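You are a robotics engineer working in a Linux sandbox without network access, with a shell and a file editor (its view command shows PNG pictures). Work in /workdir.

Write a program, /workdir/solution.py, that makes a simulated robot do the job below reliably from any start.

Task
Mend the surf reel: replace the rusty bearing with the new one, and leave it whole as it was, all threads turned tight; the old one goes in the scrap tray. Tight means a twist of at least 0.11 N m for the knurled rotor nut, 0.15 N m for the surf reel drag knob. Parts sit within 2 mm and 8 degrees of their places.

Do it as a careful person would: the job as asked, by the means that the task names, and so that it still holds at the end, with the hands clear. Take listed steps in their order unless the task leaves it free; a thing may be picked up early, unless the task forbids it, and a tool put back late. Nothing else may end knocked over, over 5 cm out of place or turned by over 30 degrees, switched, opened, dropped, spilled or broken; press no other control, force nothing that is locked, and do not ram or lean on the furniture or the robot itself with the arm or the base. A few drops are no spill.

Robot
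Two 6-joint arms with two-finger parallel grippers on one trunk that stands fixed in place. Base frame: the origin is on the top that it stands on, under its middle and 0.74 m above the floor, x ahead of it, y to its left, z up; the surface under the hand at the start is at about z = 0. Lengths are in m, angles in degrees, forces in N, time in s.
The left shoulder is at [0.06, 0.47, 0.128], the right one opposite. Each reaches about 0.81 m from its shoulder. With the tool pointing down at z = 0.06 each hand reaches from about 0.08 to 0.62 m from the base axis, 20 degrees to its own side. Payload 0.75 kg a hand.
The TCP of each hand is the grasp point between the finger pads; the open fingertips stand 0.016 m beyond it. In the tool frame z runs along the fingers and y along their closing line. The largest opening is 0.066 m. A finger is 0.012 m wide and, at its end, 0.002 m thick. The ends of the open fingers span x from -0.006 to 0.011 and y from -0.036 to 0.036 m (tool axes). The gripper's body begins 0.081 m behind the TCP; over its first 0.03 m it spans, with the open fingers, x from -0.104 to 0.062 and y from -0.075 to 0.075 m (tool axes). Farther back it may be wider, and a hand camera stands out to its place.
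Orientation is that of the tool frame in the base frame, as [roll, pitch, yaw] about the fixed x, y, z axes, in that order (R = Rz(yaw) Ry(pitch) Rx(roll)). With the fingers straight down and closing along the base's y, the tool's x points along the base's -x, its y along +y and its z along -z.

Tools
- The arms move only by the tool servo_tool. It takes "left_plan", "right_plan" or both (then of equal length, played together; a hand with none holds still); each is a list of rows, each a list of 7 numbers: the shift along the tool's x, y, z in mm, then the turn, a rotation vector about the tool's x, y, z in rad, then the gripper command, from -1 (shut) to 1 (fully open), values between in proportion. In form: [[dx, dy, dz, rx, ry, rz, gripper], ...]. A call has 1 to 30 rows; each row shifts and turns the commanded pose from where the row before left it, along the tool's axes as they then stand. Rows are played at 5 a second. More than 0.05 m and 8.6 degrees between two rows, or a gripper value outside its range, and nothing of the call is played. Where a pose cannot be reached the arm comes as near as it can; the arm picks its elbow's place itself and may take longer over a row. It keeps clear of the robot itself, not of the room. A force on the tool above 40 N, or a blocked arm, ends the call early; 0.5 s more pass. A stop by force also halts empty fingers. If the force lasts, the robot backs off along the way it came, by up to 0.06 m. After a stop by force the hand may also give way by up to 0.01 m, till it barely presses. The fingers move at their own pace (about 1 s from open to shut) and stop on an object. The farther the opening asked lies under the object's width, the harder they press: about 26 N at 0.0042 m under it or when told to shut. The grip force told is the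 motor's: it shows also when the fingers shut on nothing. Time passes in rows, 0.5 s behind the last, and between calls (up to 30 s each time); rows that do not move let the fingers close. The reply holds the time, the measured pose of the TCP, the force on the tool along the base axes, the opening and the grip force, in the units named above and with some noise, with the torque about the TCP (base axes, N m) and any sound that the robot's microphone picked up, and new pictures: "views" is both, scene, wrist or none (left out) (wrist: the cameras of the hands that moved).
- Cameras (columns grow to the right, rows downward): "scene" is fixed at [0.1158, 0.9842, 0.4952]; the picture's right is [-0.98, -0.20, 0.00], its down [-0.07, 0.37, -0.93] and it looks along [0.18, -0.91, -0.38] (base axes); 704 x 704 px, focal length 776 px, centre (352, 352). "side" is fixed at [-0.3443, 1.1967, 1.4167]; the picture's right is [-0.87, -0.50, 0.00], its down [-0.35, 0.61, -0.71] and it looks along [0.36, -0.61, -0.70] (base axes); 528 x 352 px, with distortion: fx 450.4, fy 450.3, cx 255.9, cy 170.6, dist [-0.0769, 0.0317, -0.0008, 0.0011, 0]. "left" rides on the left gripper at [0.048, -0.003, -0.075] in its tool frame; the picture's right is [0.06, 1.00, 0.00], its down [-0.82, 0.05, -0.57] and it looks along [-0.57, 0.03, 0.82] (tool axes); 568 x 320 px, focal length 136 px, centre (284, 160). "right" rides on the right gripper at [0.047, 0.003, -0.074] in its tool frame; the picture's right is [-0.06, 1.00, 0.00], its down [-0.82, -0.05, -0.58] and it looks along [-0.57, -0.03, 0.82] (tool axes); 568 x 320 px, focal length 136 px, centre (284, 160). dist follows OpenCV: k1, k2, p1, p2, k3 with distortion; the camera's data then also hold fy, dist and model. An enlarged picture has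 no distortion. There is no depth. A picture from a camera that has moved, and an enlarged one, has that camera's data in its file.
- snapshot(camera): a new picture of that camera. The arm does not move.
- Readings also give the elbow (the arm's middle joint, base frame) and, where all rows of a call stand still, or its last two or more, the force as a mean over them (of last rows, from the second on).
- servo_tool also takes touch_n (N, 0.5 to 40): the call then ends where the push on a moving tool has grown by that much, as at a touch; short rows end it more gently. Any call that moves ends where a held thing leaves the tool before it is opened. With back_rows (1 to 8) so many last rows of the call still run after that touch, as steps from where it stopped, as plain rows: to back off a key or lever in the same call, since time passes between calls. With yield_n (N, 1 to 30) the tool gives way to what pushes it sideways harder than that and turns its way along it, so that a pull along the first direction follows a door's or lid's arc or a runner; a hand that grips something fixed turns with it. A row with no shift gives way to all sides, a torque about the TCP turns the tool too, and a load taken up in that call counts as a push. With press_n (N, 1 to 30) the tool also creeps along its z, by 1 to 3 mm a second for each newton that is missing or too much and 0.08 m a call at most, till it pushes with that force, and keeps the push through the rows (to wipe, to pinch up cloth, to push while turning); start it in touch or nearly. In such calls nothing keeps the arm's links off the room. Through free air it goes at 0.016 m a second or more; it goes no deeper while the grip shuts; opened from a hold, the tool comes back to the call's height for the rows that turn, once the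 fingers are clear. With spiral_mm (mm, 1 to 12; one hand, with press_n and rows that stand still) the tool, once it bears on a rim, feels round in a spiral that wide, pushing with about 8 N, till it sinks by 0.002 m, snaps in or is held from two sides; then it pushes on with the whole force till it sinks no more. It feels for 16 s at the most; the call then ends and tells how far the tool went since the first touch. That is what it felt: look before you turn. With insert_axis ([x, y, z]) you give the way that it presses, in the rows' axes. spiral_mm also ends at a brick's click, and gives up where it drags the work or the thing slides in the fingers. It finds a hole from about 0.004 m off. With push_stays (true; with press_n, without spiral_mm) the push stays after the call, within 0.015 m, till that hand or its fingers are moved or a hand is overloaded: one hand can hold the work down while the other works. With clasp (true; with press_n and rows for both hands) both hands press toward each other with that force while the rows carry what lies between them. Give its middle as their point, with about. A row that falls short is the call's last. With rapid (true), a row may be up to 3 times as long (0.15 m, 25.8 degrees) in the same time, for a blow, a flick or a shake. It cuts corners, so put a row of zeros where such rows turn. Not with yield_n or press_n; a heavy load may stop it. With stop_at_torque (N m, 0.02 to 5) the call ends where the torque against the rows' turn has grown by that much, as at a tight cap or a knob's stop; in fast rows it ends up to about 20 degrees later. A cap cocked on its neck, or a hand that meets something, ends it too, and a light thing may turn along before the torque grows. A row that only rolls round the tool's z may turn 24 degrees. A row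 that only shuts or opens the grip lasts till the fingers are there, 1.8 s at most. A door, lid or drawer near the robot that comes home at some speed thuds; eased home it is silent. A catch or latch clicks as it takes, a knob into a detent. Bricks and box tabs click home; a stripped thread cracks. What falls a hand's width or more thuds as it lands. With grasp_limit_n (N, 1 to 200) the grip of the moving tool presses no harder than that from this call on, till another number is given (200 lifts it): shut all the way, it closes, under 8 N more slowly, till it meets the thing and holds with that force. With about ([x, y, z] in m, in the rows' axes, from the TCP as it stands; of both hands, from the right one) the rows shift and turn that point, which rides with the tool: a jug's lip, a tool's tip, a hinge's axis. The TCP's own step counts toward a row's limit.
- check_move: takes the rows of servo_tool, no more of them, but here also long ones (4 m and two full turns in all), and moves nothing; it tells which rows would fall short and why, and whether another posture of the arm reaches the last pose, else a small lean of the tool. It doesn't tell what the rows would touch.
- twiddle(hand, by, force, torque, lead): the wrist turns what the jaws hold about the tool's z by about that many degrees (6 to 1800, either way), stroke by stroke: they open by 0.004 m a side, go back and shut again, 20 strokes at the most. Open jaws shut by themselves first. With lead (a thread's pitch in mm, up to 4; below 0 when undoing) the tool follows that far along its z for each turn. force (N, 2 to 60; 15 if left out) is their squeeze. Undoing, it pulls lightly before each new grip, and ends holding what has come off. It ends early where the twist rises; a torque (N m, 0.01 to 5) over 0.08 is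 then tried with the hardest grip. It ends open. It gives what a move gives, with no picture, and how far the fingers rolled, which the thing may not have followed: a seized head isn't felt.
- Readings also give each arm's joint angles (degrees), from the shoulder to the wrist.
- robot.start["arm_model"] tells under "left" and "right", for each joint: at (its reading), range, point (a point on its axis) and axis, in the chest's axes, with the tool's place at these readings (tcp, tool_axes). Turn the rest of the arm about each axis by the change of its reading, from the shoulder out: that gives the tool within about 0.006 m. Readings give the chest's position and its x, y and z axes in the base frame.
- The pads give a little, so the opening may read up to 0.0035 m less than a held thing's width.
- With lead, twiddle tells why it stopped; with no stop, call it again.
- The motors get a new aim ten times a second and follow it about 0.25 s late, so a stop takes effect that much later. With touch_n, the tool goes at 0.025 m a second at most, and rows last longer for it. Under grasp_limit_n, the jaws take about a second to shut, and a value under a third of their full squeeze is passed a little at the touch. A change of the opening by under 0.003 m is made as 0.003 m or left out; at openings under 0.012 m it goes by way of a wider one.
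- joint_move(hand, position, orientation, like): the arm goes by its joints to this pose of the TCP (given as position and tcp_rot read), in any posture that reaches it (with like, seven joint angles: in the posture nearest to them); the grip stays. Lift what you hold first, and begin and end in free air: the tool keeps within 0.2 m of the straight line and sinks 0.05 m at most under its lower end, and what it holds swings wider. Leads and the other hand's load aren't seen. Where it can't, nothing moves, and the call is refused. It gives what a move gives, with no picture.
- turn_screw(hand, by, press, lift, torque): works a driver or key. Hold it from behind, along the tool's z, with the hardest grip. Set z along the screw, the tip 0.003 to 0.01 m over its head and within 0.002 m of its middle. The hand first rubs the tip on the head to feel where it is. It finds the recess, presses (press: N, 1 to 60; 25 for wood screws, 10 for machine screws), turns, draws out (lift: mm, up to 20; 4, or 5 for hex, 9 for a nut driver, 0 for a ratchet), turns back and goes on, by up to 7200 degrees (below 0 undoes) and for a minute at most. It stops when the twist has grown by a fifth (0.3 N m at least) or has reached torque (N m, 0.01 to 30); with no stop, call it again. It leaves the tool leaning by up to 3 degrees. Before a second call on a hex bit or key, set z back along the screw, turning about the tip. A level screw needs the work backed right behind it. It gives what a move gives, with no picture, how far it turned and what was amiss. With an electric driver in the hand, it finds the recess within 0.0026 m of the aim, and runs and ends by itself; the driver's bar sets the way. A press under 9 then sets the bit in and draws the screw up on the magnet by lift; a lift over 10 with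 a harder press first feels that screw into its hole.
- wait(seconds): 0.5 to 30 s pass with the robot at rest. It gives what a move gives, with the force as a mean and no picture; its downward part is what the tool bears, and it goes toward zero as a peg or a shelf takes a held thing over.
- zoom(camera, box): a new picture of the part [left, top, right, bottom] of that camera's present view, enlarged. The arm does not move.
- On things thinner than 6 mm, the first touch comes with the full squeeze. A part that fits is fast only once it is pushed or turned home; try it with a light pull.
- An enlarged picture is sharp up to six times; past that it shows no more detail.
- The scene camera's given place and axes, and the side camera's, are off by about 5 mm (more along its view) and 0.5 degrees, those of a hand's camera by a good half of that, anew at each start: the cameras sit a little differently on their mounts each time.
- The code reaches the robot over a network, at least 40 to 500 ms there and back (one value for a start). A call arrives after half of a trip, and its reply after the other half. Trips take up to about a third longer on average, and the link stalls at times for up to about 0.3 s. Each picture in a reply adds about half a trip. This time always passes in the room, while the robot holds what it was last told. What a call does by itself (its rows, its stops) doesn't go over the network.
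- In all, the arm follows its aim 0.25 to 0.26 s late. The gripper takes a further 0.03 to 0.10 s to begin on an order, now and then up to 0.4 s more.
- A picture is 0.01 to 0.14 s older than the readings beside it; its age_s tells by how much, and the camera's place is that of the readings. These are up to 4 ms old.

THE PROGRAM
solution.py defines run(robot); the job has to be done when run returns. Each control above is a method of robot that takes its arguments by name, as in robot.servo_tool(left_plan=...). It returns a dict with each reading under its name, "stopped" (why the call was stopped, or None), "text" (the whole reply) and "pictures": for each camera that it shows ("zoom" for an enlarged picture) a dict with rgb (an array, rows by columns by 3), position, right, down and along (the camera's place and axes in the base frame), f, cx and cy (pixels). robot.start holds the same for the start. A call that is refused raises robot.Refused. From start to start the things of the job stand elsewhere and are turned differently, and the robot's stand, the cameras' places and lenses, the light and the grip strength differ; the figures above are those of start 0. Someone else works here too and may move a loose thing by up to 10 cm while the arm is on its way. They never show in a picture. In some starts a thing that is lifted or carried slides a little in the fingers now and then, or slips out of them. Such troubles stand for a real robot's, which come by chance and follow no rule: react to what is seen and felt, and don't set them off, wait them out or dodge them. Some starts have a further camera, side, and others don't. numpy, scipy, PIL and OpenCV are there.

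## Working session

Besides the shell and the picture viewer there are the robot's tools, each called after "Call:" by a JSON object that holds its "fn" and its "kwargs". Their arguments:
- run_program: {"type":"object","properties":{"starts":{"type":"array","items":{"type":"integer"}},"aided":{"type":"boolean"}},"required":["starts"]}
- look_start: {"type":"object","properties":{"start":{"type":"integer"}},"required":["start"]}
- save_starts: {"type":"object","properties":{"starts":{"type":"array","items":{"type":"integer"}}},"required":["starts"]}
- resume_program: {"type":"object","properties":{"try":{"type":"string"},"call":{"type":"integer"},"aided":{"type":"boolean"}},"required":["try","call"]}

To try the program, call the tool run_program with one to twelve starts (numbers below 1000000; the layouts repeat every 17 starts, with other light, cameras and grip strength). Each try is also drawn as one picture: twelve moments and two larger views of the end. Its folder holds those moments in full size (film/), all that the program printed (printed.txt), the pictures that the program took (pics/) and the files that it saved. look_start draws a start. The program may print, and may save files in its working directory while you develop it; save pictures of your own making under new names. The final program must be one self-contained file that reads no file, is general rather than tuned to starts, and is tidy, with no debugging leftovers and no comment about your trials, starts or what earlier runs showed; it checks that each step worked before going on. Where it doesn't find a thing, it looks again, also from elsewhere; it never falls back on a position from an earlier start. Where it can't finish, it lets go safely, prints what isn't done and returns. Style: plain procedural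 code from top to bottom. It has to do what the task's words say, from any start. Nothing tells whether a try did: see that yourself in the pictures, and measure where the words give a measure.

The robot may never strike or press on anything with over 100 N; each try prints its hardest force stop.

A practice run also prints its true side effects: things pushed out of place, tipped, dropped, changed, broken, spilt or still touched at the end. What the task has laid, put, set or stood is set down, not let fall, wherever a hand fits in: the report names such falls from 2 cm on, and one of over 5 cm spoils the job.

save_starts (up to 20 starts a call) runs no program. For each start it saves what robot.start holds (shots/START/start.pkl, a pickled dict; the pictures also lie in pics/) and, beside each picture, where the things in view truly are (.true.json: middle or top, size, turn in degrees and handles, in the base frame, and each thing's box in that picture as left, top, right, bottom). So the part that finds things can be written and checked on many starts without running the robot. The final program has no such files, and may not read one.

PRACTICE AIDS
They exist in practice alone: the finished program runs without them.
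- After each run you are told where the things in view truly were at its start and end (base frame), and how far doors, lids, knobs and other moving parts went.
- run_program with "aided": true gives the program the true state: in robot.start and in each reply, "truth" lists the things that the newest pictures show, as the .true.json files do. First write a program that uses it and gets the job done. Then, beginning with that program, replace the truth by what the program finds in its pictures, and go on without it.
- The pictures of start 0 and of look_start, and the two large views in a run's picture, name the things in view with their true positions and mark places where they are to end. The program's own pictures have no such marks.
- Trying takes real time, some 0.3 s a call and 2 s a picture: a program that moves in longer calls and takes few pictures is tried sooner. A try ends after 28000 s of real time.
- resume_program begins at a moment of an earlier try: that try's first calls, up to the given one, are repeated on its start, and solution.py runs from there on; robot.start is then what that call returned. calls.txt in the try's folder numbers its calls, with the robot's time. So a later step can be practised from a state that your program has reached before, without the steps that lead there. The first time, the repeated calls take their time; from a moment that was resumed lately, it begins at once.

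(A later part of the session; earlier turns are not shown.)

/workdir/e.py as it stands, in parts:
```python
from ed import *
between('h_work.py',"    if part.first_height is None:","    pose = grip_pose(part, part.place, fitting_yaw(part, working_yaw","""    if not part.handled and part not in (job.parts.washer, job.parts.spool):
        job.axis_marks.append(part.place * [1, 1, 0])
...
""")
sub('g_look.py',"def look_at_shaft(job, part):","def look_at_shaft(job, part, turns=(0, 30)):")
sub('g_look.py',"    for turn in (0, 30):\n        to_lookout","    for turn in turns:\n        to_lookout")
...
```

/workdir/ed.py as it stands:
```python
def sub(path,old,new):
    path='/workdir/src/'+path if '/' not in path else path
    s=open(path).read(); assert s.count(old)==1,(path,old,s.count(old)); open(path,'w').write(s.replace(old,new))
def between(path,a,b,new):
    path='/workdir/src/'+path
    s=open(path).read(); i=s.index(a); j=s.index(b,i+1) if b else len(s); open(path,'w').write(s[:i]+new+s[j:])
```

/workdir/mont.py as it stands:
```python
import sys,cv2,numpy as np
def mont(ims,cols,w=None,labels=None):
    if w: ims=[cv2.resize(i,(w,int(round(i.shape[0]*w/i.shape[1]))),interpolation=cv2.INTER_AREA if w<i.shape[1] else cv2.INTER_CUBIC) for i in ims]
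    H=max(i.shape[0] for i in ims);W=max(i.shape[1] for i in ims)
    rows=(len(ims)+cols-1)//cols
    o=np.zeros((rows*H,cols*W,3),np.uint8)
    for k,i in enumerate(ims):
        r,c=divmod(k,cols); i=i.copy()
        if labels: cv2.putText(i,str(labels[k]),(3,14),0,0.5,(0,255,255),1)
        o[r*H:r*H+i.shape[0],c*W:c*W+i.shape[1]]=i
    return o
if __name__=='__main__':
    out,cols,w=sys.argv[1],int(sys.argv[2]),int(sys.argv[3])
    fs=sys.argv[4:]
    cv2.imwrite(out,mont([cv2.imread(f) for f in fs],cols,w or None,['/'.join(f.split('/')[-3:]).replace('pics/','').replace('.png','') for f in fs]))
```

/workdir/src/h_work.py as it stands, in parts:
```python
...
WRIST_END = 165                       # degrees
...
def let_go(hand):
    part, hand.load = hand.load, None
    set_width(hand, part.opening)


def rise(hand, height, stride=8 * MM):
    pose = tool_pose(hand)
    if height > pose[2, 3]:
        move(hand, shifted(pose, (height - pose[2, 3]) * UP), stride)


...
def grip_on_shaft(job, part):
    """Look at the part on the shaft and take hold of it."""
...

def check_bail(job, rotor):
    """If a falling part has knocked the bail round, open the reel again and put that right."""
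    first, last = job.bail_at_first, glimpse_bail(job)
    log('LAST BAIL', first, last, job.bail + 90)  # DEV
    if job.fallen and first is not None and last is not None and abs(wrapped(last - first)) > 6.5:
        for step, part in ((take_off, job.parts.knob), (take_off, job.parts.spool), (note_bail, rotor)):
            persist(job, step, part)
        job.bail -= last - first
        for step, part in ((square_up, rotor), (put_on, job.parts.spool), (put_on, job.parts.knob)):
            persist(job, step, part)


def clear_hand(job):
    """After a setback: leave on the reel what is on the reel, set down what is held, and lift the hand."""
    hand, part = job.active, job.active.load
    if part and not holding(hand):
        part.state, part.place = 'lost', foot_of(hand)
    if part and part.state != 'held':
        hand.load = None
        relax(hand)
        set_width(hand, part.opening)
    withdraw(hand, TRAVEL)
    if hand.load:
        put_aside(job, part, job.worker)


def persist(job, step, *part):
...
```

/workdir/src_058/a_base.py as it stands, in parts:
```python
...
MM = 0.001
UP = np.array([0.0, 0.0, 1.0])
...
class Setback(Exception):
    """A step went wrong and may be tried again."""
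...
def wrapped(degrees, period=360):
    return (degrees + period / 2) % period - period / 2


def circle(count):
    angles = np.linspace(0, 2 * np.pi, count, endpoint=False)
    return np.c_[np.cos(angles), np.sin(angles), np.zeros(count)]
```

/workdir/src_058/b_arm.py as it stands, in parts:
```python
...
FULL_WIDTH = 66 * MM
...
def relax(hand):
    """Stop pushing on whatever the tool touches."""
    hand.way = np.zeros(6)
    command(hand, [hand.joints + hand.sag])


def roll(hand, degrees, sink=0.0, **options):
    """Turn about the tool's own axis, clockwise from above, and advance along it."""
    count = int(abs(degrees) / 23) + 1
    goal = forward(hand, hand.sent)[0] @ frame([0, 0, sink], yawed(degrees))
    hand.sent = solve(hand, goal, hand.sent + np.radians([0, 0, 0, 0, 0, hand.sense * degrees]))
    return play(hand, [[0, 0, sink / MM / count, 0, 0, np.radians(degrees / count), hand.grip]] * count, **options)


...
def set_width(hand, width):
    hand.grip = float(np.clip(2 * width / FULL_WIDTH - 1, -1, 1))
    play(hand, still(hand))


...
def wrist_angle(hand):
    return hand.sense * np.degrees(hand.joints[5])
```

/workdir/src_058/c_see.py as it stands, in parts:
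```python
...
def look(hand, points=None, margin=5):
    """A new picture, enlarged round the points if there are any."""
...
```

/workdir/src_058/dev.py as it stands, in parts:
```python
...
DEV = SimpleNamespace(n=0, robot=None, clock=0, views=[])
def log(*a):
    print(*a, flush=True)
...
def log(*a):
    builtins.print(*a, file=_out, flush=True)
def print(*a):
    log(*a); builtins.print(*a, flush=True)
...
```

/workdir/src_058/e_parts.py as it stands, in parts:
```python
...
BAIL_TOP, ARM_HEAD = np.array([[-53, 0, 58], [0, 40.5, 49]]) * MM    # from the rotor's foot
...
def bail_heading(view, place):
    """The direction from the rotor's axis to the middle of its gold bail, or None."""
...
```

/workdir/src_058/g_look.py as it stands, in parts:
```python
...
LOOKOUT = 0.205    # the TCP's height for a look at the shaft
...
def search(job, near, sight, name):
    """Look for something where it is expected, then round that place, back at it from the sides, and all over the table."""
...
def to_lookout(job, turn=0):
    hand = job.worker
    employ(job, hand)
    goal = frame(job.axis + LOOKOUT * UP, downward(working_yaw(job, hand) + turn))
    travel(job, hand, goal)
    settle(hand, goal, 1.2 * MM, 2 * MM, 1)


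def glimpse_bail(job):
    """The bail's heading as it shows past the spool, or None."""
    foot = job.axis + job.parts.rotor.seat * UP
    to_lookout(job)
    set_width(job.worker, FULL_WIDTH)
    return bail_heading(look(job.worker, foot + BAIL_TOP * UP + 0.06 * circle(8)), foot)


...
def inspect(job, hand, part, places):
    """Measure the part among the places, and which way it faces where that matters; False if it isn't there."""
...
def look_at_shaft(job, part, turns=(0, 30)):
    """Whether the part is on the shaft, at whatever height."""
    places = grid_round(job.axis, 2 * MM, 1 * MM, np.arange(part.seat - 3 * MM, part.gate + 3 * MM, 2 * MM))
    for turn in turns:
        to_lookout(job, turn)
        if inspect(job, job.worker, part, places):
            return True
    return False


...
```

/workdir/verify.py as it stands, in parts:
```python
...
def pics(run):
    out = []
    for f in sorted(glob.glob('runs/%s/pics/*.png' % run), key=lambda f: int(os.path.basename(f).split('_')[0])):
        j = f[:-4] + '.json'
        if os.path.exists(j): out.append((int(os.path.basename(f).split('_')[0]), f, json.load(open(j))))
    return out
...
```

View /workdir/v.png

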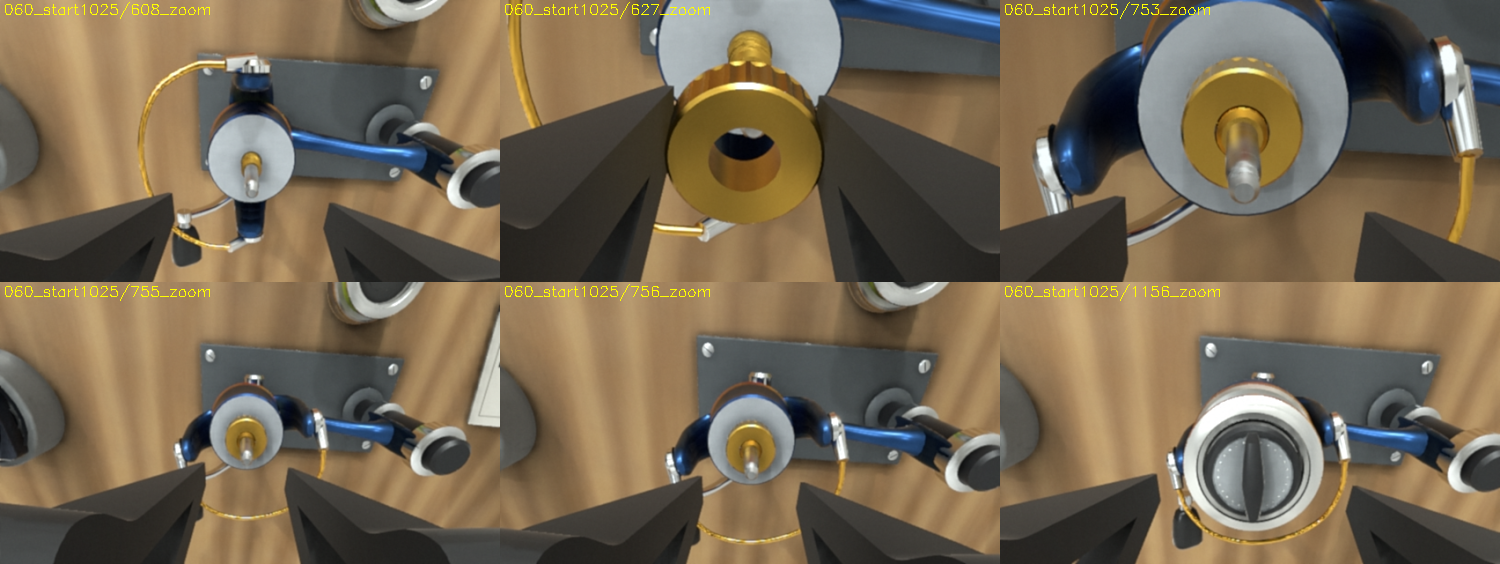

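```bash
cd /workdir
python3 - <<'E'
import glob,re
from verify import *
d=[];none=0;tot=0
for f in sorted(glob.glob('runs/05[49]_*/log.txt')):
    T=open(f).read()
    m=re.search(r'LAST BAIL (\S+) (\S+) (\S+)',T)
    t=re.findall(r'T reel rotor \[.*?\] (\S+)',T)
    try: d.append((round((float(m[2])-float(m[1])+180)%360-180,1),t[-1]))
    except Exception as e: d.append(m and m.groups())
    for u in re.findall(r'\nbail (\d+)',T): tot+=1; none+=int(u)<=45
print(d,none,tot)
for s in (1028,1034):
    print(s,' '.join('%d(%.2f,%.2f,%.2f)'%(n,*c['position']) for n,f,c in pics('060_start%d'%s) if 330<n<720))
E
```

```text
[(2.0, '-91.0'), (-1.0, '-92.0'), (0.0, '-90.0'), (1.0, '-91.0'), (3.0, '-89.0'), (-1.0, '-91.0'), (1.0, '-91.0'), (1.0, '-90.0'), (3.0, '-92.0'), (1.0, '-89.0'), (2.0, '-90.0'), (-5.0, '-90.0'), (0.0, '-92.0'), (6.0, '-88.0'), (-1.0, '-93.0'), (0.0, '-91.0')] 0 146
1028 331(0.35,-0.38,0.18) 332(0.35,-0.38,0.18) 340(0.19,-0.13,0.28) 363(0.16,-0.04,0.32) 365(0.22,0.02,0.31) 378(0.21,0.10,0.13) 382(0.16,-0.04,0.32) 388(0.22,-0.25,0.09) 419(0.32,-0.24,0.09) 427(0.26,-0.13,0.13) 440(0.19,-0.13,0.27) 483(0.19,-0.13,0.28) 489(0.35,-0.38,0.18) 490(0.35,-0.38,0.18) 494(0.31,-0.35,0.32) 500(0.36,-0.46,0.18) 501(0.36,-0.46,0.18) 523(0.19,-0.13,0.30) 542(0.19,-0.13,0.25) 563(0.19,-0.13,0.28) 564(0.19,-0.13,0.28) 570(0.36,-0.29,0.12) 586(0.19,-0.13,0.27) 710(0.19,-0.13,0.28) 713(0.19,-0.13,0.28) 714(0.19,-0.13,0.28)
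1034 345(0.19,-0.03,0.28) 346(0.19,-0.03,0.28) 351(0.19,-0.03,0.28) 352(0.19,-0.03,0.28) 380(0.51,-0.39,0.17) 381(0.51,-0.39,0.17) 388(0.19,-0.03,0.28) 429(0.14,0.06,0.13) 436(0.26,0.36,0.41) 438(0.25,0.30,0.42) 440(0.26,0.44,0.42) 445(0.28,0.03,0.33) 451(0.16,0.15,0.13) 463(0.13,0.24,0.42) 493(0.15,0.06,0.12) 501(0.16,0.15,0.13) 516(0.15,0.24,0.42) 530(0.14,0.21,0.13) 535(0.15,0.24,0.42) 542(0.15,-0.24,0.13) 543(0.15,-0.24,0.13) 548(0.17,-0.25,0.33) 549(0.17,-0.25,0.33) 554(0.07,-0.23,0.13) 572(0.19,-0.03,0.27) 623(0.19,-0.03,0.28) 630(0.51,-0.40,0.18) 631(0.51,-0.40,0.18) 651(0.19,0.07,0.30) 694(0.19,-0.03,0.28) 695(0.19,-0.03,0.28) 702(0.40,-0.34,0.12)
```

```bash
cd /workdir && python3 - <<'E'
from verify import *
print(1028,' '.join('%d(%.2f,%.2f,%.2f)'%(n,*c['position']) for n,f,c in pics('060_start1028') if 714<n))
A=[p for p in pics('060_start1034') if p[0] in (429,451,463,493,501,530)]+[p for p in pics('060_start1028') if p[0]>830][:6]
cv2.imwrite('v.png',mont([cv2.imread(f) for n,f,c in A],4,380,[f.split('start')[1][:4]+' #%d'%n for n,f,c in A]))
E
```

```text
1028 720(0.24,-0.32,0.12) 733(0.19,-0.13,0.27) 758(0.19,-0.13,0.28) 764(0.37,-0.21,0.16) 781(0.19,-0.13,0.31) 804(0.19,-0.13,0.28) 810(0.31,-0.27,0.13) 826(0.19,-0.13,0.28) 850(0.29,-0.29,0.14) 853(0.29,-0.29,0.13) 864(0.19,-0.13,0.28) 1093(0.19,-0.13,0.28) 1096(0.19,-0.13,0.28)
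```

View /workdir/v.png

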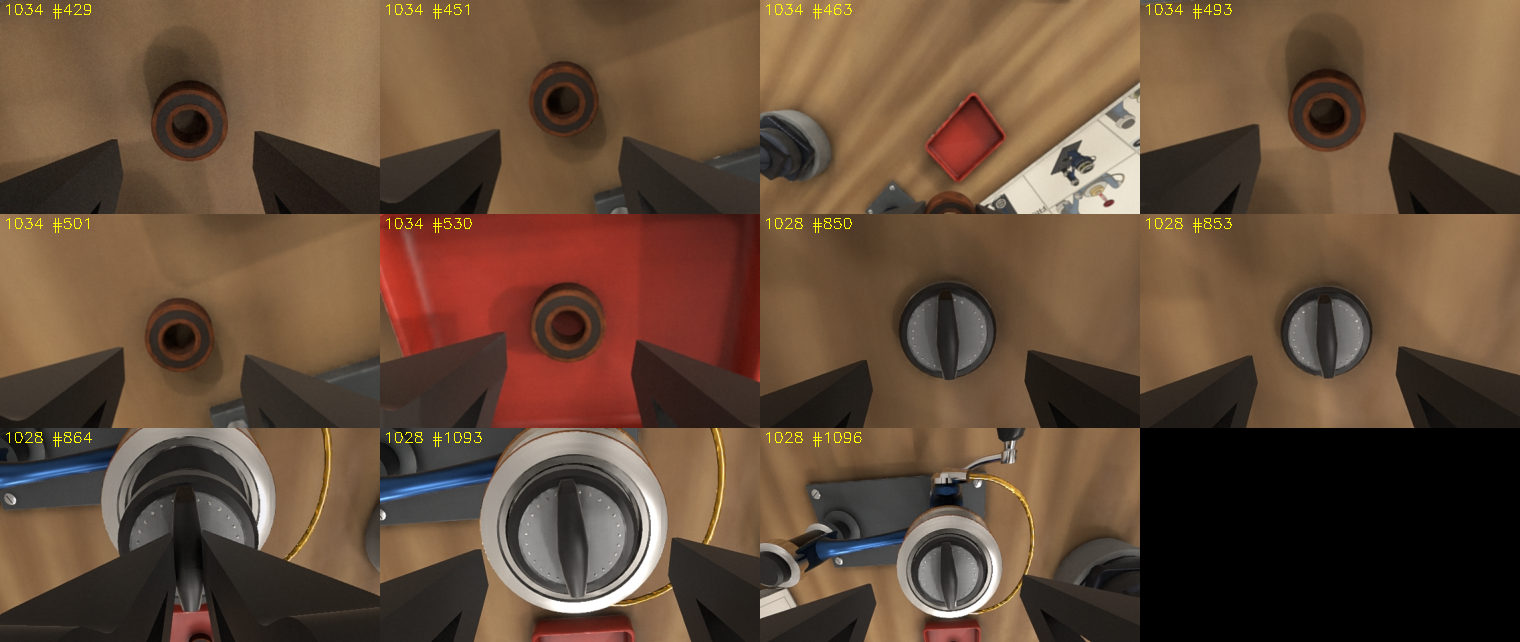

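```bash
cd /workdir && cp -r src src_060 && python3 - <<'E'
from ed import *
sub('g_look.py', """    for turn in turns:
        to_lookout(job, turn)
        if inspect(""", """    if part is job.parts.rotor:    # it spins freely, so its bail has to be seen anew, and the fingers may hide that
        part.yaw, turns = None, turns[0] + np.array([0, 90, -90, 30])
    for turn in turns:
        to_lookout(job, turn)
        if inspect(""")
sub('g_look.py', """    to_lookout(job)
    set_width(job.worker, FULL_WIDTH)
    return bail_heading(look(job.worker, foot + BAIL_TOP * UP + 0.06 * circle(8)), foot)
""", """    for turn in (0, 90, -90):
        to_lookout(job, turn)
        set_width(job.worker, FULL_WIDTH)
        bail = bail_heading(look(job.worker, foot + BAIL_TOP * UP + 0.06 * circle(8)), foot)
        if bail is not None:
            return bail
    return None
""")
between('h_work.py', "def check_bail(job, rotor):", "def clear_hand", '''def bail_error(job):
    """How far the bail of the whole reel stands from where it stood at first."""
    bail = glimpse_bail(job)
    log('LAST BAIL', job.bail_at_first, bail, job.bail + 90)  # DEV
    return 0 if None in (bail, job.bail_at_first) else wrapped(bail - job.bail_at_first)


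def check_bail(job, rotor):
    """If the bail has been knocked round, open the reel again and put that right."""
    error = bail_error(job)
    if abs(error) > (6.5 if job.fallen else 10):
        for step, part in ((take_off, job.parts.knob), (take_off, job.parts.spool), (note_bail, rotor)):
            persist(job, step, part)
        job.bail -= error
        for step, part in ((square_up, rotor), (put_on, job.parts.spool), (put_on, job.parts.knob)):
            persist(job, step, part)
        if abs(bail_error(job)) > 10:
            raise Setback('the bail does not stand as it did')


''')
E
cat > y8.py <<'E'
def spin(job, deg, key):
    if hasattr(DEV, key): return
    setattr(DEV, key, True)
    rotor, hand = job.parts.rotor, job.worker; stale = rotor.yaw
    deg *= 1 if hand.name == 'left' else -1
    grip_on_shaft(job, rotor)
    for _ in range(2):
        roll(hand, float(np.clip(-deg / 2, -WRIST_END - wrist_angle(hand), WRIST_END - wrist_angle(hand))))
    relax(hand); let_go(hand); rise(hand, LOOKOUT); set_width(hand, 33 * MM); rotor.yaw = stale
    log('DROP (spun by %d)' % deg)
def variant(job):
    return int(round(job.left.robot.start['left_position'][0] * 1e4)) % 3
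_take_off, _square_up = take_off, square_up
def take_off(job, part):
    if part is job.parts.rotor: spin(job, (105, 70, -100)[variant(job)], 's1')
    _take_off(job, part)
def square_up(job, part):
    spin(job, (105, 135, 75)[variant(job)], 's2')
    _square_up(job, part)
    if variant(job) != 1: spin(job, (100, 0, -60)[variant(job)], 's3')
E
./mk.sh y8.py
```

```text
(no output)
```

Call:
{"fn": "run_program", "kwargs": {"starts": [1025,137,138,139,140,143], "aided": true}}

```text
start 1025: the program ran to its end; ended at 2229 s after 1776 calls; force stops 0; side effects: none; picture: runs/061_start1025/film.png
truly, at the start (base frame, m): new bearing middle [0.367, -0.12, 0.005], turned -133.0 degrees; reel rotor middle [0.225, 0.02, 0.114], turned -90.0 degrees; surf reel spool middle [0.24, 0.02, 0.141], turned -90.0 degrees; surf reel drag knob middle [0.24, 0.02, 0.169], turned -90.0 degrees; scrap top [0.24, 0.21, 0.004], turned -90.0 degrees; scrap tray middle [0.24, 0.21, 0.012], turned -90.0 degrees; leaflet middle [0.513, 0.241, 0.133], turned -73.0 degrees
truly, at the end (base frame, m): new bearing middle [0.24, 0.02, 0.086], turned 81.0 degrees; reel rotor middle [0.226, 0.021, 0.114], turned -90.0 degrees; surf reel spool middle [0.24, 0.019, 0.141], turned 155.0 degrees; surf reel drag knob middle [0.24, 0.02, 0.169], turned -107.0 degrees; rusty bearing middle [0.242, 0.211, 0.009], turned -179.0 degrees; scrap top [0.241, 0.209, 0.004], turned -90.0 degrees; leaflet middle [0.513, 0.241, 0.133], turned -73.0 degrees; scrap tray middle [0.241, 0.209, 0.012], turned -90.0 degrees
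Trying again: the left hand cannot make out the stand
Trying again: the shim washer is not where it was
Trying again: the drag knob slipped out
The reel is mended.

start 137: the program ran to its end; ended at 1388 s after 1105 calls; force stops 0; side effects: none; picture: runs/061_start137/film.png
truly, at the start (base frame, m): new bearing middle [0.482, -0.169, 0.005], turned 61.0 degrees; reel rotor middle [0.275, -0.18, 0.114], turned -90.0 degrees; surf reel spool middle [0.29, -0.18, 0.141], turned -90.0 degrees; surf reel drag knob middle [0.29, -0.18, 0.169], turned -90.0 degrees; scrap top [0.29, 0.01, 0.004], turned -90.0 degrees; yellow ferrule cap middle [0.345, 0.56, 0.009], turned 90.0 degrees; winding check middle [0.245, 0.56, 0.005], turned -90.0 degrees; tapered fore grip middle [0.375, 0.63, 0.017], turned -90.0 degrees; red lock nut middle [0.245, 0.63, 0.007], turned 90.0 degrees; reel seat middle [0.375, 0.7, 0.037], turned -90.0 degrees
truly, at the end (base frame, m): new bearing middle [0.29, -0.18, 0.086], turned 154.0 degrees; reel rotor middle [0.276, -0.181, 0.114], turned -89.0 degrees; surf reel spool middle [0.29, -0.18, 0.141], turned 175.0 degrees; surf reel drag knob middle [0.29, -0.18, 0.169], turned 104.0 degrees; rusty bearing middle [0.286, 0.008, 0.009], turned -10.0 degrees; scrap top [0.29, 0.01, 0.004], turned -90.0 degrees; yellow ferrule cap middle [0.345, 0.56, 0.009], turned 90.0 degrees; winding check middle [0.245, 0.56, 0.005], turned -90.0 degrees; tapered fore grip middle [0.375, 0.63, 0.017], turned -90.0 degrees; red lock nut middle [0.245, 0.63, 0.007], turned 90.0 degrees; reel seat middle [0.375, 0.7, 0.037], turned -90.0 degrees
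The reel is mended.

start 138: the program ran to its end; ended at 1670 s after 1165 calls; force stops 0; side effects: none; picture: runs/061_start138/film.png
truly, at the start (base frame, m): new bearing middle [0.253, -0.124, 0.005], turned 154.0 degrees; reel rotor middle [0.225, 0.02, 0.114], turned -90.0 degrees; surf reel spool middle [0.24, 0.02, 0.141], turned -90.0 degrees; surf reel drag knob middle [0.24, 0.02, 0.169], turned -90.0 degrees; scrap top [0.24, 0.21, 0.004], turned -90.0 degrees; scrap tray middle [0.24, 0.21, 0.012], turned -90.0 degrees; leaflet middle [0.496, 0.337, 0.133], turned -93.0 degrees
truly, at the end (base frame, m): new bearing middle [0.24, 0.019, 0.086], turned 131.0 degrees; reel rotor middle [0.226, 0.021, 0.114], turned -90.0 degrees; surf reel spool middle [0.24, 0.02, 0.141], turned -165.0 degrees; surf reel drag knob middle [0.24, 0.02, 0.169], turned 50.0 degrees; rusty bearing middle [0.239, 0.208, 0.009], turned -173.0 degrees; scrap top [0.24, 0.21, 0.004], turned -90.0 degrees; leaflet middle [0.496, 0.337, 0.133], turned -93.0 degrees; scrap tray middle [0.24, 0.21, 0.012], turned -90.0 degrees
Trying again: stopped in row 3 (left hand): the held thing left the tool; the commanded pose is now the measured one
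The reel is mended.

start 139: the program ran to its end; ended at 1516 s after 1101 calls; force stops 0; side effects: none; picture: runs/061_start139/film.png
truly, at the start (base frame, m): new bearing middle [0.354, -0.172, 0.005], turned 168.0 degrees; reel rotor middle [0.275, -0.08, 0.114], turned -90.0 degrees; surf reel spool middle [0.29, -0.08, 0.141], turned -90.0 degrees; surf reel drag knob middle [0.29, -0.08, 0.169], turned -90.0 degrees; scrap top [0.29, 0.11, 0.004], turned -90.0 degrees; yellow ferrule cap middle [0.345, 0.66, 0.009], turned 90.0 degrees; winding check middle [0.245, 0.66, 0.005], turned -90.0 degrees; tapered fore grip middle [0.375, 0.73, 0.017], turned -90.0 degrees; red lock nut middle [0.245, 0.73, 0.007], turned 90.0 degrees; scrap tray middle [0.29, 0.11, 0.012], turned -90.0 degrees
truly, at the end (base frame, m): new bearing middle [0.29, -0.08, 0.086], turned -22.0 degrees; reel rotor middle [0.276, -0.079, 0.114], turned -91.0 degrees; surf reel spool middle [0.29, -0.08, 0.141], turned 159.0 degrees; surf reel drag knob middle [0.29, -0.08, 0.169], turned 92.0 degrees; rusty bearing middle [0.28, 0.111, 0.009], turned 26.0 degrees; scrap top [0.29, 0.111, 0.004], turned -90.0 degrees; yellow ferrule cap middle [0.345, 0.66, 0.009], turned 90.0 degrees; winding check middle [0.245, 0.66, 0.005], turned -90.0 degrees; tapered fore grip middle [0.375, 0.73, 0.017], turned -90.0 degrees; red lock nut middle [0.245, 0.73, 0.007], turned 90.0 degrees
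The reel is mended.

start 140: the program ran to its end; ended at 2071 s after 1611 calls; force stops 0; side effects: none; picture: runs/061_start140/film.png
truly, at the start (base frame, m): new bearing middle [0.34, 0.004, 0.005], turned -77.0 degrees; reel rotor middle [0.275, -0.08, 0.114], turned -90.0 degrees; surf reel spool middle [0.29, -0.08, 0.141], turned -90.0 degrees; surf reel drag knob middle [0.29, -0.08, 0.169], turned -90.0 degrees; scrap top [0.29, 0.11, 0.004], turned -90.0 degrees; scrap tray middle [0.29, 0.11, 0.012], turned -90.0 degrees; leaflet middle [0.589, 0.15, 0.133], turned -95.0 degrees
truly, at the end (base frame, m): new bearing middle [0.29, -0.08, 0.086], turned -82.0 degrees; reel rotor middle [0.275, -0.081, 0.114], turned -86.0 degrees; surf reel spool middle [0.29, -0.08, 0.141], turned 159.0 degrees; surf reel drag knob middle [0.29, -0.08, 0.169], turned 113.0 degrees; rusty bearing middle [0.284, 0.105, 0.009], turned -91.0 degrees; scrap top [0.287, 0.108, 0.004], turned -90.0 degrees; yellow ferrule cap middle [0.345, 0.66, 0.009], turned 90.0 degrees; winding check middle [0.245, 0.66, 0.005], turned -90.0 degrees; tapered fore grip middle [0.375, 0.73, 0.017], turned -90.0 degrees; red lock nut middle [0.245, 0.73, 0.007], turned 90.0 degrees
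Trying again: the rotor nut is not where it was
The reel is mended.

start 143: the program ran to its end; ended at 2373 s after 1653 calls; force stops 0; side effects: none; picture: runs/061_start143/film.png
truly, at the start (base frame, m): new bearing middle [0.425, -0.065, 0.005], turned 69.0 degrees; reel rotor middle [0.275, 0.02, 0.114], turned -90.0 degrees; surf reel spool middle [0.29, 0.02, 0.141], turned -90.0 degrees; surf reel drag knob middle [0.29, 0.02, 0.169], turned -90.0 degrees; scrap top [0.29, 0.21, 0.004], turned -90.0 degrees; scrap tray middle [0.29, 0.21, 0.012], turned -90.0 degrees; leaflet middle [0.508, 0.323, 0.133], turned -104.0 degrees
truly, at the end (base frame, m): new bearing middle [0.29, 0.02, 0.086], turned 22.0 degrees; reel rotor middle [0.275, 0.02, 0.114], turned -92.0 degrees; surf reel spool middle [0.29, 0.02, 0.141], turned 124.0 degrees; surf reel drag knob middle [0.29, 0.02, 0.169], turned -85.0 degrees; rusty bearing middle [0.289, 0.212, 0.009], turned -179.0 degrees; scrap top [0.29, 0.21, 0.004], turned -90.0 degrees; leaflet middle [0.508, 0.323, 0.133], turned -104.0 degrees; scrap tray middle [0.29, 0.21, 0.012], turned -90.0 degrees
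The reel is mended.
```

```bash
cd /workdir; for f in runs/061_*/log.txt; do echo $f; sed -n '/=== square up/,/=== put on the spool/p' $f | grep "^===\|T knurled\|T reel rotor\|DROP" | cut -c1-70 | tr -s ' ' | tr '\n' '|'; echo; grep "LAST BAIL" $f | tr '\n' '|'; grep -c "^bail [0-3][0-9] \|^bail 4[0-5] \|^bail [0-9] " $f; done; grep -m12 "stand fit\|plate match\|Trying" runs/061_start1025/log.txt | cut -c1-110 | tail -4
```

```text
runs/061_start1025/log.txt
=== square up the rotor t=1126 real=995 view=66| T reel rotor [0.226, 0.021, 0.114] -95.0 0| T knurled rotor nut [0.24, 0.02, 0.129] -54.0 0|DROP (spun by 105)|DROP (spun by 100)|=== put on the shim washer t=1236 real=1082 view=82| T reel rotor [0.242, 0.005, 0.114] 9.0 0| T knurled rotor nut [0.24, 0.02, 0.129] -51.0 0|=== put on the spool t=1328 real=1166 view=91|
LAST BAIL 179.0 -82.00000000000001 178.0|LAST BAIL 179.0 179.0 -181.0|1
runs/061_start137/log.txt
=== square up the rotor t=964 real=869 view=70| T reel rotor [0.275, -0.18, 0.114] -91.0 0| T knurled rotor nut [0.29, -0.18, 0.129] -67.0 0|DROP (spun by -135)|=== put on the shim washer t=1042 real=930 view=82| T reel rotor [0.276, -0.181, 0.114] -89.0 0| T knurled rotor nut [0.29, -0.18, 0.129] -67.0 0|=== put on the spool t=1100 real=996 view=85|
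LAST BAIL -172.0 -171.0 -178.0|0
runs/061_start138/log.txt
=== square up the rotor t=1149 real=1026 view=60| T reel rotor [0.225, 0.02, 0.114] -90.0 0| T knurled rotor nut [0.24, 0.02, 0.129] -14.0 0|DROP (spun by 135)|=== put on the shim washer t=1240 real=1098 view=72| T reel rotor [0.226, 0.021, 0.114] -90.0 0| T knurled rotor nut [0.24, 0.02, 0.129] -14.0 0|=== put on the spool t=1300 real=1163 view=75|
LAST BAIL 176.0 176.0 176.0|0
runs/061_start139/log.txt
=== square up the rotor t=1006 real=878 view=48| T reel rotor [0.275, -0.079, 0.114] -93.0 0| T knurled rotor nut [0.29, -0.08, 0.129] 35.0 0|DROP (spun by -135)|=== put on the shim washer t=1087 real=942 view=60| T reel rotor [0.276, -0.079, 0.114] -91.0 0| T knurled rotor nut [0.29, -0.08, 0.129] 35.0 0|=== put on the spool t=1170 real=1036 view=63|
LAST BAIL -174.00000000000003 -175.0 -177.0|0
runs/061_start140/log.txt
=== square up the rotor t=1078 real=951 view=55| T reel rotor [0.278, -0.089, 0.114] -53.0 0| T knurled rotor nut [0.29, -0.08, 0.129] 71.0 0|DROP (spun by -75)|DROP (spun by 60)|=== put on the shim washer t=1154 real=1010 view=65| T reel rotor [0.283, -0.092, 0.114] -29.0 0| T knurled rotor nut [0.29, -0.08, 0.129] 71.0 0|=== put on the spool t=1224 real=1081 view=68|
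LAST BAIL -175.0 -119.00000000000003 -178.0|LAST BAIL -175.0 -173.0 -175.0|0
runs/061_start143/log.txt
=== square up the rotor t=1183 real=1027 view=53| T reel rotor [0.275, 0.021, 0.114] -93.0 0| T knurled rotor nut [0.29, 0.02, 0.129] 52.0 0|DROP (spun by 75)|DROP (spun by -60)|=== put on the shim washer t=1273 real=1097 view=63| T reel rotor [0.283, 0.032, 0.114] -150.0 0| T knurled rotor nut [0.29, 0.02, 0.129] 52.0 0|=== put on the spool t=1327 real=1156 view=66|
LAST BAIL 179.0 120.00000000000001 178.0|LAST BAIL 179.0 178.0 179.0|0
stand fit 4 10 80 0 [-0.2  0.8  0.4] [-0.15 -0.03  0.  ]
stand fit 4 16 76 81 [1.3 7.9 2. ] [-1.39  0.22  0.04]
plate match 0.57 [0.2464 0.0139] 2.539278461084638
stand fit 7 7 67 0 [-25.3   0.8  -3.3] [-0.   -3.12  3.02]
```

```bash
cd /workdir && python3 tidy.py && python3 -m py_compile solution.py && cp solution.py final_062.py && md5sum solution.py
```

```text
unused top: ['run']
attrs never read: set()
lines 2196 long: []
['def withdraw(hand, height):', '        withdraw(hand, height)', '    withdraw(hand, TRAVEL)', '    withdraw(hand, TRAVEL)']
d3f577e52df46d5e538154cd19a9bf5a  solution.py
```

Call:
{"fn": "run_program", "kwargs": {"starts": [1036,1037,1038,1039,1040,1041,1042,1043,1044,1045,1046,1047]}}

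```text
start 1036: the program ran to its end; ended at 1612 s after 1087 calls; force stops 0; side effects: none; picture: runs/062_start1036/film.png
truly, at the start (base frame, m): new bearing middle [0.122, -0.269, 0.005], turned 77.0 degrees; reel rotor middle [0.175, -0.03, 0.114], turned -90.0 degrees; surf reel spool middle [0.19, -0.03, 0.141], turned -90.0 degrees; surf reel drag knob middle [0.19, -0.03, 0.169], turned -90.0 degrees; scrap top [0.19, 0.16, 0.004], turned -90.0 degrees; leaflet middle [0.439, 0.343, 0.133], turned -92.0 degrees; yellow ferrule cap middle [0.245, 0.71, 0.009], turned 90.0 degrees; tapered fore grip middle [0.275, 0.78, 0.017], turned -90.0 degrees
truly, at the end (base frame, m): new bearing middle [0.19, -0.03, 0.086], turned 73.0 degrees; reel rotor middle [0.176, -0.03, 0.114], turned -90.0 degrees; surf reel spool middle [0.191, -0.03, 0.141], turned 165.0 degrees; surf reel drag knob middle [0.19, -0.03, 0.169], turned -28.0 degrees; rusty bearing middle [0.197, 0.155, 0.009], turned 93.0 degrees; scrap top [0.19, 0.161, 0.004], turned -90.0 degrees; leaflet middle [0.439, 0.343, 0.133], turned -92.0 degrees; yellow ferrule cap middle [0.245, 0.71, 0.009], turned 90.0 degrees
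The reel is mended.

start 1037: the program ran to its end; ended at 1910 s after 1228 calls; force stops 0; side effects: none; picture: runs/062_start1037/film.png
truly, at the start (base frame, m): new bearing middle [0.229, -0.115, 0.005], turned 141.0 degrees; reel rotor middle [0.225, 0.02, 0.114], turned -90.0 degrees; surf reel spool middle [0.24, 0.02, 0.141], turned -90.0 degrees; surf reel drag knob middle [0.24, 0.02, 0.169], turned -90.0 degrees; scrap top [0.24, 0.21, 0.004], turned -90.0 degrees; scrap tray middle [0.24, 0.21, 0.012], turned -90.0 degrees; leaflet middle [0.529, 0.33, 0.133], turned -96.0 degrees
truly, at the end (base frame, m): new bearing middle [0.24, 0.02, 0.086], turned 96.0 degrees; reel rotor middle [0.226, 0.02, 0.114], turned -90.0 degrees; red shim washer middle [0.24, 0.02, 0.139], turned 173.0 degrees; surf reel spool middle [0.24, 0.02, 0.141], turned 171.0 degrees; knurled rotor nut middle [0.24, 0.02, 0.129], turned 54.0 degrees; surf reel drag knob middle [0.24, 0.02, 0.169], turned 119.0 degrees; rusty bearing middle [0.24, 0.207, 0.009], turned -178.0 degrees; scrap top [0.241, 0.209, 0.004], turned -90.0 degrees; leaflet middle [0.529, 0.33, 0.133], turned -96.0 degrees; scrap tray middle [0.241, 0.209, 0.012], turned -90.0 degrees
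Trying again: stopped in row 11 (left hand): the held thing left the tool; the commanded pose is now the measured one
Trying again: the fingers did not close on the rotor
Trying again: the fingers did not close on the rotor
The reel is mended.

start 1038: the program ran to its end; ended at 1717 s after 1071 calls; force stops 0; side effects: none; picture: runs/062_start1038/film.png
truly, at the start (base frame, m): new bearing middle [0.482, -0.169, 0.005], turned 61.0 degrees; reel rotor middle [0.275, -0.18, 0.114], turned -90.0 degrees; surf reel spool middle [0.29, -0.18, 0.141], turned -90.0 degrees; surf reel drag knob middle [0.29, -0.18, 0.169], turned -90.0 degrees; scrap top [0.29, 0.01, 0.004], turned -90.0 degrees; yellow ferrule cap middle [0.345, 0.56, 0.009], turned 90.0 degrees; winding check middle [0.245, 0.56, 0.005], turned -90.0 degrees; tapered fore grip middle [0.375, 0.63, 0.017], turned -90.0 degrees; red lock nut middle [0.245, 0.63, 0.007], turned 90.0 degrees; reel seat middle [0.375, 0.7, 0.037], turned -90.0 degrees
truly, at the end (base frame, m): new bearing middle [0.29, -0.18, 0.086], turned 171.0 degrees; reel rotor middle [0.275, -0.18, 0.114], turned -89.0 degrees; surf reel spool middle [0.291, -0.18, 0.141], turned 140.0 degrees; surf reel drag knob middle [0.29, -0.18, 0.169], turned 99.0 degrees; rusty bearing middle [0.289, 0.011, 0.009], turned 2.0 degrees; scrap top [0.29, 0.01, 0.004], turned -90.0 degrees; yellow ferrule cap middle [0.345, 0.56, 0.009], turned 90.0 degrees; winding check middle [0.245, 0.56, 0.005], turned -90.0 degrees; tapered fore grip middle [0.375, 0.63, 0.017], turned -90.0 degrees; red lock nut middle [0.245, 0.63, 0.007], turned 90.0 degrees; reel seat middle [0.375, 0.7, 0.037], turned -90.0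 degrees
Trying again: stopped in row 5 (right hand): the held thing left the tool; the commanded pose is now the measured one
Trying again: the new bearing is not where it was
The reel is mended.

start 1039: the program ran to its end; ended at 1451 s after 1103 calls; force stops 0; side effects: none; picture: runs/062_start1039/film.png
truly, at the start (base frame, m): new bearing middle [0.253, -0.124, 0.005], turned 154.0 degrees; reel rotor middle [0.225, 0.02, 0.114], turned -90.0 degrees; surf reel spool middle [0.24, 0.02, 0.141], turned -90.0 degrees; surf reel drag knob middle [0.24, 0.02, 0.169], turned -90.0 degrees; scrap top [0.24, 0.21, 0.004], turned -90.0 degrees; scrap tray middle [0.24, 0.21, 0.012], turned -90.0 degrees; leaflet middle [0.496, 0.337, 0.133], turned -93.0 degrees
truly, at the end (base frame, m): new bearing middle [0.24, 0.02, 0.086], turned 136.0 degrees; reel rotor middle [0.225, 0.021, 0.114], turned -94.0 degrees; surf reel spool middle [0.24, 0.019, 0.141], turned 147.0 degrees; surf reel drag knob middle [0.24, 0.02, 0.169], turned 56.0 degrees; scrap top [0.24, 0.21, 0.004], turned -90.0 degrees; leaflet middle [0.496, 0.337, 0.133], turned -93.0 degrees; scrap tray middle [0.24, 0.21, 0.012], turned -90.0 degrees
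The reel is mended.

start 1040: the program ran to its end; ended at 1353 s after 1005 calls; force stops 0; side effects: none; picture: runs/062_start1040/film.png
truly, at the start (base frame, m): new bearing middle [0.354, -0.172, 0.005], turned 168.0 degrees; reel rotor middle [0.275, -0.08, 0.114], turned -90.0 degrees; surf reel spool middle [0.29, -0.08, 0.141], turned -90.0 degrees; surf reel drag knob middle [0.29, -0.08, 0.169], turned -90.0 degrees; scrap top [0.29, 0.11, 0.004], turned -90.0 degrees; yellow ferrule cap middle [0.345, 0.66, 0.009], turned 90.0 degrees; winding check middle [0.245, 0.66, 0.005], turned -90.0 degrees; tapered fore grip middle [0.375, 0.73, 0.017], turned -90.0 degrees; red lock nut middle [0.245, 0.73, 0.007], turned 90.0 degrees; scrap tray middle [0.29, 0.11, 0.012], turned -90.0 degrees
truly, at the end (base frame, m): new bearing middle [0.29, -0.08, 0.086], turned -23.0 degrees; reel rotor middle [0.275, -0.08, 0.114], turned -91.0 degrees; surf reel spool middle [0.29, -0.081, 0.141], turned 163.0 degrees; surf reel drag knob middle [0.29, -0.08, 0.169], turned 96.0 degrees; rusty bearing middle [0.28, 0.113, 0.009], turned -79.0 degrees; scrap top [0.291, 0.111, 0.004], turned -90.0 degrees; yellow ferrule cap middle [0.345, 0.66, 0.009], turned 90.0 degrees; winding check middle [0.245, 0.66, 0.005], turned -90.0 degrees; tapered fore grip middle [0.375, 0.73, 0.017], turned -90.0 degrees; red lock nut middle [0.245, 0.73, 0.007], turned 90.0 degrees
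The reel is mended.

start 1041: the program ran to its end; ended at 1376 s after 1029 calls; force stops 0; side effects: none; picture: runs/062_start1041/film.png
truly, at the start (base frame, m): new bearing middle [0.34, 0.004, 0.005], turned -77.0 degrees; reel rotor middle [0.275, -0.08, 0.114], turned -90.0 degrees; surf reel spool middle [0.29, -0.08, 0.141], turned -90.0 degrees; surf reel drag knob middle [0.29, -0.08, 0.169], turned -90.0 degrees; scrap top [0.29, 0.11, 0.004], turned -90.0 degrees; scrap tray middle [0.29, 0.11, 0.012], turned -90.0 degrees; leaflet middle [0.589, 0.15, 0.133], turned -95.0 degrees
truly, at the end (base frame, m): new bearing middle [0.29, -0.08, 0.086], turned -79.0 degrees; reel rotor middle [0.276, -0.08, 0.114], turned -89.0 degrees; surf reel spool middle [0.29, -0.08, 0.141], turned 168.0 degrees; surf reel drag knob middle [0.29, -0.08, 0.169], turned 99.0 degrees; rusty bearing middle [0.284, 0.117, 0.009], turned -98.0 degrees; scrap top [0.29, 0.11, 0.004], turned -90.0 degrees; yellow ferrule cap middle [0.345, 0.66, 0.009], turned 90.0 degrees; winding check middle [0.245, 0.66, 0.005], turned -90.0 degrees; tapered fore grip middle [0.375, 0.73, 0.017], turned -90.0 degrees; red lock nut middle [0.245, 0.73, 0.007], turned 90.0 degrees
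Trying again: the rotor is not where it was
The reel is mended.

start 1042: the program ran to its end; ended at 1713 s after 1075 calls; force stops 0; side effects: none; picture: runs/062_start1042/film.png
truly, at the start (base frame, m): new bearing middle [0.367, -0.12, 0.005], turned -133.0 degrees; reel rotor middle [0.225, 0.02, 0.114], turned -90.0 degrees; surf reel spool middle [0.24, 0.02, 0.141], turned -90.0 degrees; surf reel drag knob middle [0.24, 0.02, 0.169], turned -90.0 degrees; scrap top [0.24, 0.21, 0.004], turned -90.0 degrees; scrap tray middle [0.24, 0.21, 0.012], turned -90.0 degrees; leaflet middle [0.513, 0.241, 0.133], turned -73.0 degrees
truly, at the end (base frame, m): new bearing middle [0.24, 0.02, 0.086], turned 87.0 degrees; reel rotor middle [0.225, 0.02, 0.114], turned -91.0 degrees; surf reel spool middle [0.24, 0.02, 0.141], turned 169.0 degrees; surf reel drag knob middle [0.24, 0.02, 0.169], turned 110.0 degrees; rusty bearing middle [0.243, 0.21, 0.009], turned -180.0 degrees; scrap top [0.241, 0.207, 0.004], turned -90.0 degrees; leaflet middle [0.513, 0.241, 0.133], turned -73.0 degrees; scrap tray middle [0.241, 0.207, 0.012], turned -90.0 degrees
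The reel is mended.

start 1043: the program ran to its end; ended at 1716 s after 1067 calls; force stops 0; side effects: none; picture: runs/062_start1043/film.png
truly, at the start (base frame, m): new bearing middle [0.116, -0.021, 0.005], turned 87.0 degrees; reel rotor middle [0.275, -0.08, 0.114], turned -90.0 degrees; surf reel spool middle [0.29, -0.08, 0.141], turned -90.0 degrees; surf reel drag knob middle [0.29, -0.08, 0.169], turned -90.0 degrees; scrap top [0.29, 0.11, 0.004], turned -90.0 degrees; yellow ferrule cap middle [0.345, 0.66, 0.009], turned 90.0 degrees; winding check middle [0.245, 0.66, 0.005], turned -90.0 degrees; scrap tray middle [0.29, 0.11, 0.012], turned -90.0 degrees; tapered fore grip middle [0.375, 0.73, 0.017], turned -90.0 degrees; red lock nut middle [0.245, 0.73, 0.007], turned 90.0 degrees; leaflet middle [0.547, 0.097, 0.133], turned -86.0 degrees
truly, at the end (base frame, m): new bearing middle [0.29, -0.08, 0.086], turned 44.0 degrees; reel rotor middle [0.275, -0.081, 0.114], turned -90.0 degrees; surf reel spool middle [0.289, -0.08, 0.141], turned 162.0 degrees; surf reel drag knob middle [0.29, -0.08, 0.169], turned -7.0 degrees; rusty bearing middle [0.292, 0.113, 0.009], turned -98.0 degrees; scrap top [0.29, 0.111, 0.004], turned -90.0 degrees; yellow ferrule cap middle [0.345, 0.66, 0.009], turned 90.0 degrees; winding check middle [0.245, 0.66, 0.005], turned -90.0 degrees; tapered fore grip middle [0.375, 0.73, 0.017], turned -90.0 degrees; red lock nut middle [0.245, 0.73, 0.007], turned 90.0 degrees
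The reel is mended.

start 1044: the program ran to its end; ended at 1393 s after 1094 calls; force stops 0; side effects: none; picture: runs/062_start1044/film.png
truly, at the start (base frame, m): new bearing middle [0.425, -0.065, 0.005], turned 69.0 degrees; reel rotor middle [0.275, 0.02, 0.114], turned -90.0 degrees; surf reel spool middle [0.29, 0.02, 0.141], turned -90.0 degrees; surf reel drag knob middle [0.29, 0.02, 0.169], turned -90.0 degrees; scrap top [0.29, 0.21, 0.004], turned -90.0 degrees; scrap tray middle [0.29, 0.21, 0.012], turned -90.0 degrees; leaflet middle [0.508, 0.323, 0.133], turned -104.0 degrees
truly, at the end (base frame, m): new bearing middle [0.29, 0.02, 0.086], turned 26.0 degrees; reel rotor middle [0.275, 0.019, 0.114], turned -87.0 degrees; surf reel spool middle [0.29, 0.02, 0.141], turned 169.0 degrees; surf reel drag knob middle [0.29, 0.02, 0.169], turned 120.0 degrees; rusty bearing middle [0.285, 0.213, 0.009], turned -172.0 degrees; scrap top [0.29, 0.21, 0.004], turned -90.0 degrees; leaflet middle [0.508, 0.323, 0.133], turned -104.0 degrees; scrap tray middle [0.29, 0.21, 0.012], turned -90.0 degrees
The reel is mended.

start 1045: the program ran to its end; ended at 1675 s after 968 calls; force stops 0; side effects: none; picture: runs/062_start1045/film.png
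truly, at the start (base frame, m): new bearing middle [0.172, -0.167, 0.005], turned 144.0 degrees; reel rotor middle [0.175, -0.08, 0.114], turned -90.0 degrees; surf reel spool middle [0.19, -0.08, 0.141], turned -90.0 degrees; surf reel drag knob middle [0.19, -0.08, 0.169], turned -90.0 degrees; scrap top [0.19, 0.11, 0.004], turned -90.0 degrees; yellow ferrule cap middle [0.245, 0.66, 0.009], turned 90.0 degrees; winding check middle [0.145, 0.66, 0.005], turned -90.0 degrees; tapered fore grip middle [0.275, 0.73, 0.017], turned -90.0 degrees; leaflet middle [0.505, 0.203, 0.133], turned -88.0 degrees; red lock nut middle [0.145, 0.73, 0.007], turned 90.0 degrees; reel seat middle [0.275, 0.8, 0.037], turned -90.0 degrees
truly, at the end (base frame, m): new bearing middle [0.19, -0.08, 0.086], turned -34.0 degrees; reel rotor middle [0.175, -0.08, 0.114], turned -91.0 degrees; surf reel spool middle [0.19, -0.081, 0.141], turned 162.0 degrees; surf reel drag knob middle [0.19, -0.08, 0.169], turned 108.0 degrees; rusty bearing middle [0.185, 0.111, 0.009], turned 10.0 degrees; scrap top [0.19, 0.11, 0.004], turned -90.0 degrees; leaflet middle [0.505, 0.203, 0.133], turned -88.0 degrees; yellow ferrule cap middle [0.245, 0.66, 0.009], turned 90.0 degrees; winding check middle [0.145, 0.66, 0.005], turned -90.0 degrees; tapered fore grip middle [0.275, 0.73, 0.017], turned -90.0 degrees
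The reel is mended.

start 1046: the program ran to its end; ended at 1441 s after 1080 calls; force stops 0; side effects: none; picture: runs/062_start1046/film.png
truly, at the start (base frame, m): new bearing middle [0.3, -0.123, 0.005], turned 138.0 degrees; reel rotor middle [0.275, 0.02, 0.114], turned -90.0 degrees; surf reel spool middle [0.29, 0.02, 0.141], turned -90.0 degrees; surf reel drag knob middle [0.29, 0.02, 0.169], turned -90.0 degrees; scrap top [0.29, 0.21, 0.004], turned -90.0 degrees; scrap tray middle [0.29, 0.21, 0.012], turned -90.0 degrees; leaflet middle [0.61, 0.223, 0.133], turned -86.0 degrees
truly, at the end (base frame, m): new bearing middle [0.29, 0.02, 0.086], turned 121.0 degrees; reel rotor middle [0.275, 0.02, 0.114], turned -90.0 degrees; surf reel spool middle [0.29, 0.02, 0.141], turned -144.0 degrees; surf reel drag knob middle [0.29, 0.02, 0.169], turned 119.0 degrees; rusty bearing middle [0.289, 0.209, 0.009], turned -171.0 degrees; scrap top [0.291, 0.209, 0.004], turned -90.0 degrees; scrap tray middle [0.291, 0.209, 0.012], turned -90.0 degrees; leaflet middle [0.61, 0.223, 0.133], turned -86.0 degrees
The reel is mended.

start 1047: the program ran to its end; ended at 1416 s after 1088 calls; force stops 0; side effects: none; picture: runs/062_start1047/film.png
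truly, at the start (base frame, m): new bearing middle [0.177, -0.246, 0.005], turned 150.0 degrees; reel rotor middle [0.175, -0.08, 0.114], turned -90.0 degrees; surf reel spool middle [0.19, -0.08, 0.141], turned -90.0 degrees; surf reel drag knob middle [0.19, -0.08, 0.169], turned -90.0 degrees; scrap top [0.19, 0.11, 0.004], turned -90.0 degrees; leaflet middle [0.38, 0.29, 0.133], turned -100.0 degrees; yellow ferrule cap middle [0.245, 0.66, 0.009], turned 90.0 degrees; winding check middle [0.145, 0.66, 0.005], turned -90.0 degrees; tapered fore grip middle [0.275, 0.73, 0.017], turned -90.0 degrees; red lock nut middle [0.145, 0.73, 0.007], turned 90.0 degrees; reel seat middle [0.275, 0.8, 0.037], turned -90.0 degrees
truly, at the end (base frame, m): new bearing middle [0.19, -0.08, 0.086], turned -91.0 degrees; reel rotor middle [0.176, -0.08, 0.114], turned -88.0 degrees; surf reel spool middle [0.19, -0.08, 0.141], turned -128.0 degrees; surf reel drag knob middle [0.19, -0.08, 0.169], turned 118.0 degrees; rusty bearing middle [0.186, 0.11, 0.009], turned 16.0 degrees; scrap top [0.19, 0.11, 0.004], turned -90.0 degrees; leaflet middle [0.38, 0.29, 0.133], turned -100.0 degrees; yellow ferrule cap middle [0.245, 0.66, 0.009], turned 90.0 degrees; winding check middle [0.145, 0.66, 0.005], turned -90.0 degrees; tapered fore grip middle [0.275, 0.73, 0.017], turned -90.0 degrees
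Trying again: the rotor nut has slid in the fingers
Trying again: the spool is not where it was
The reel is mended.
```

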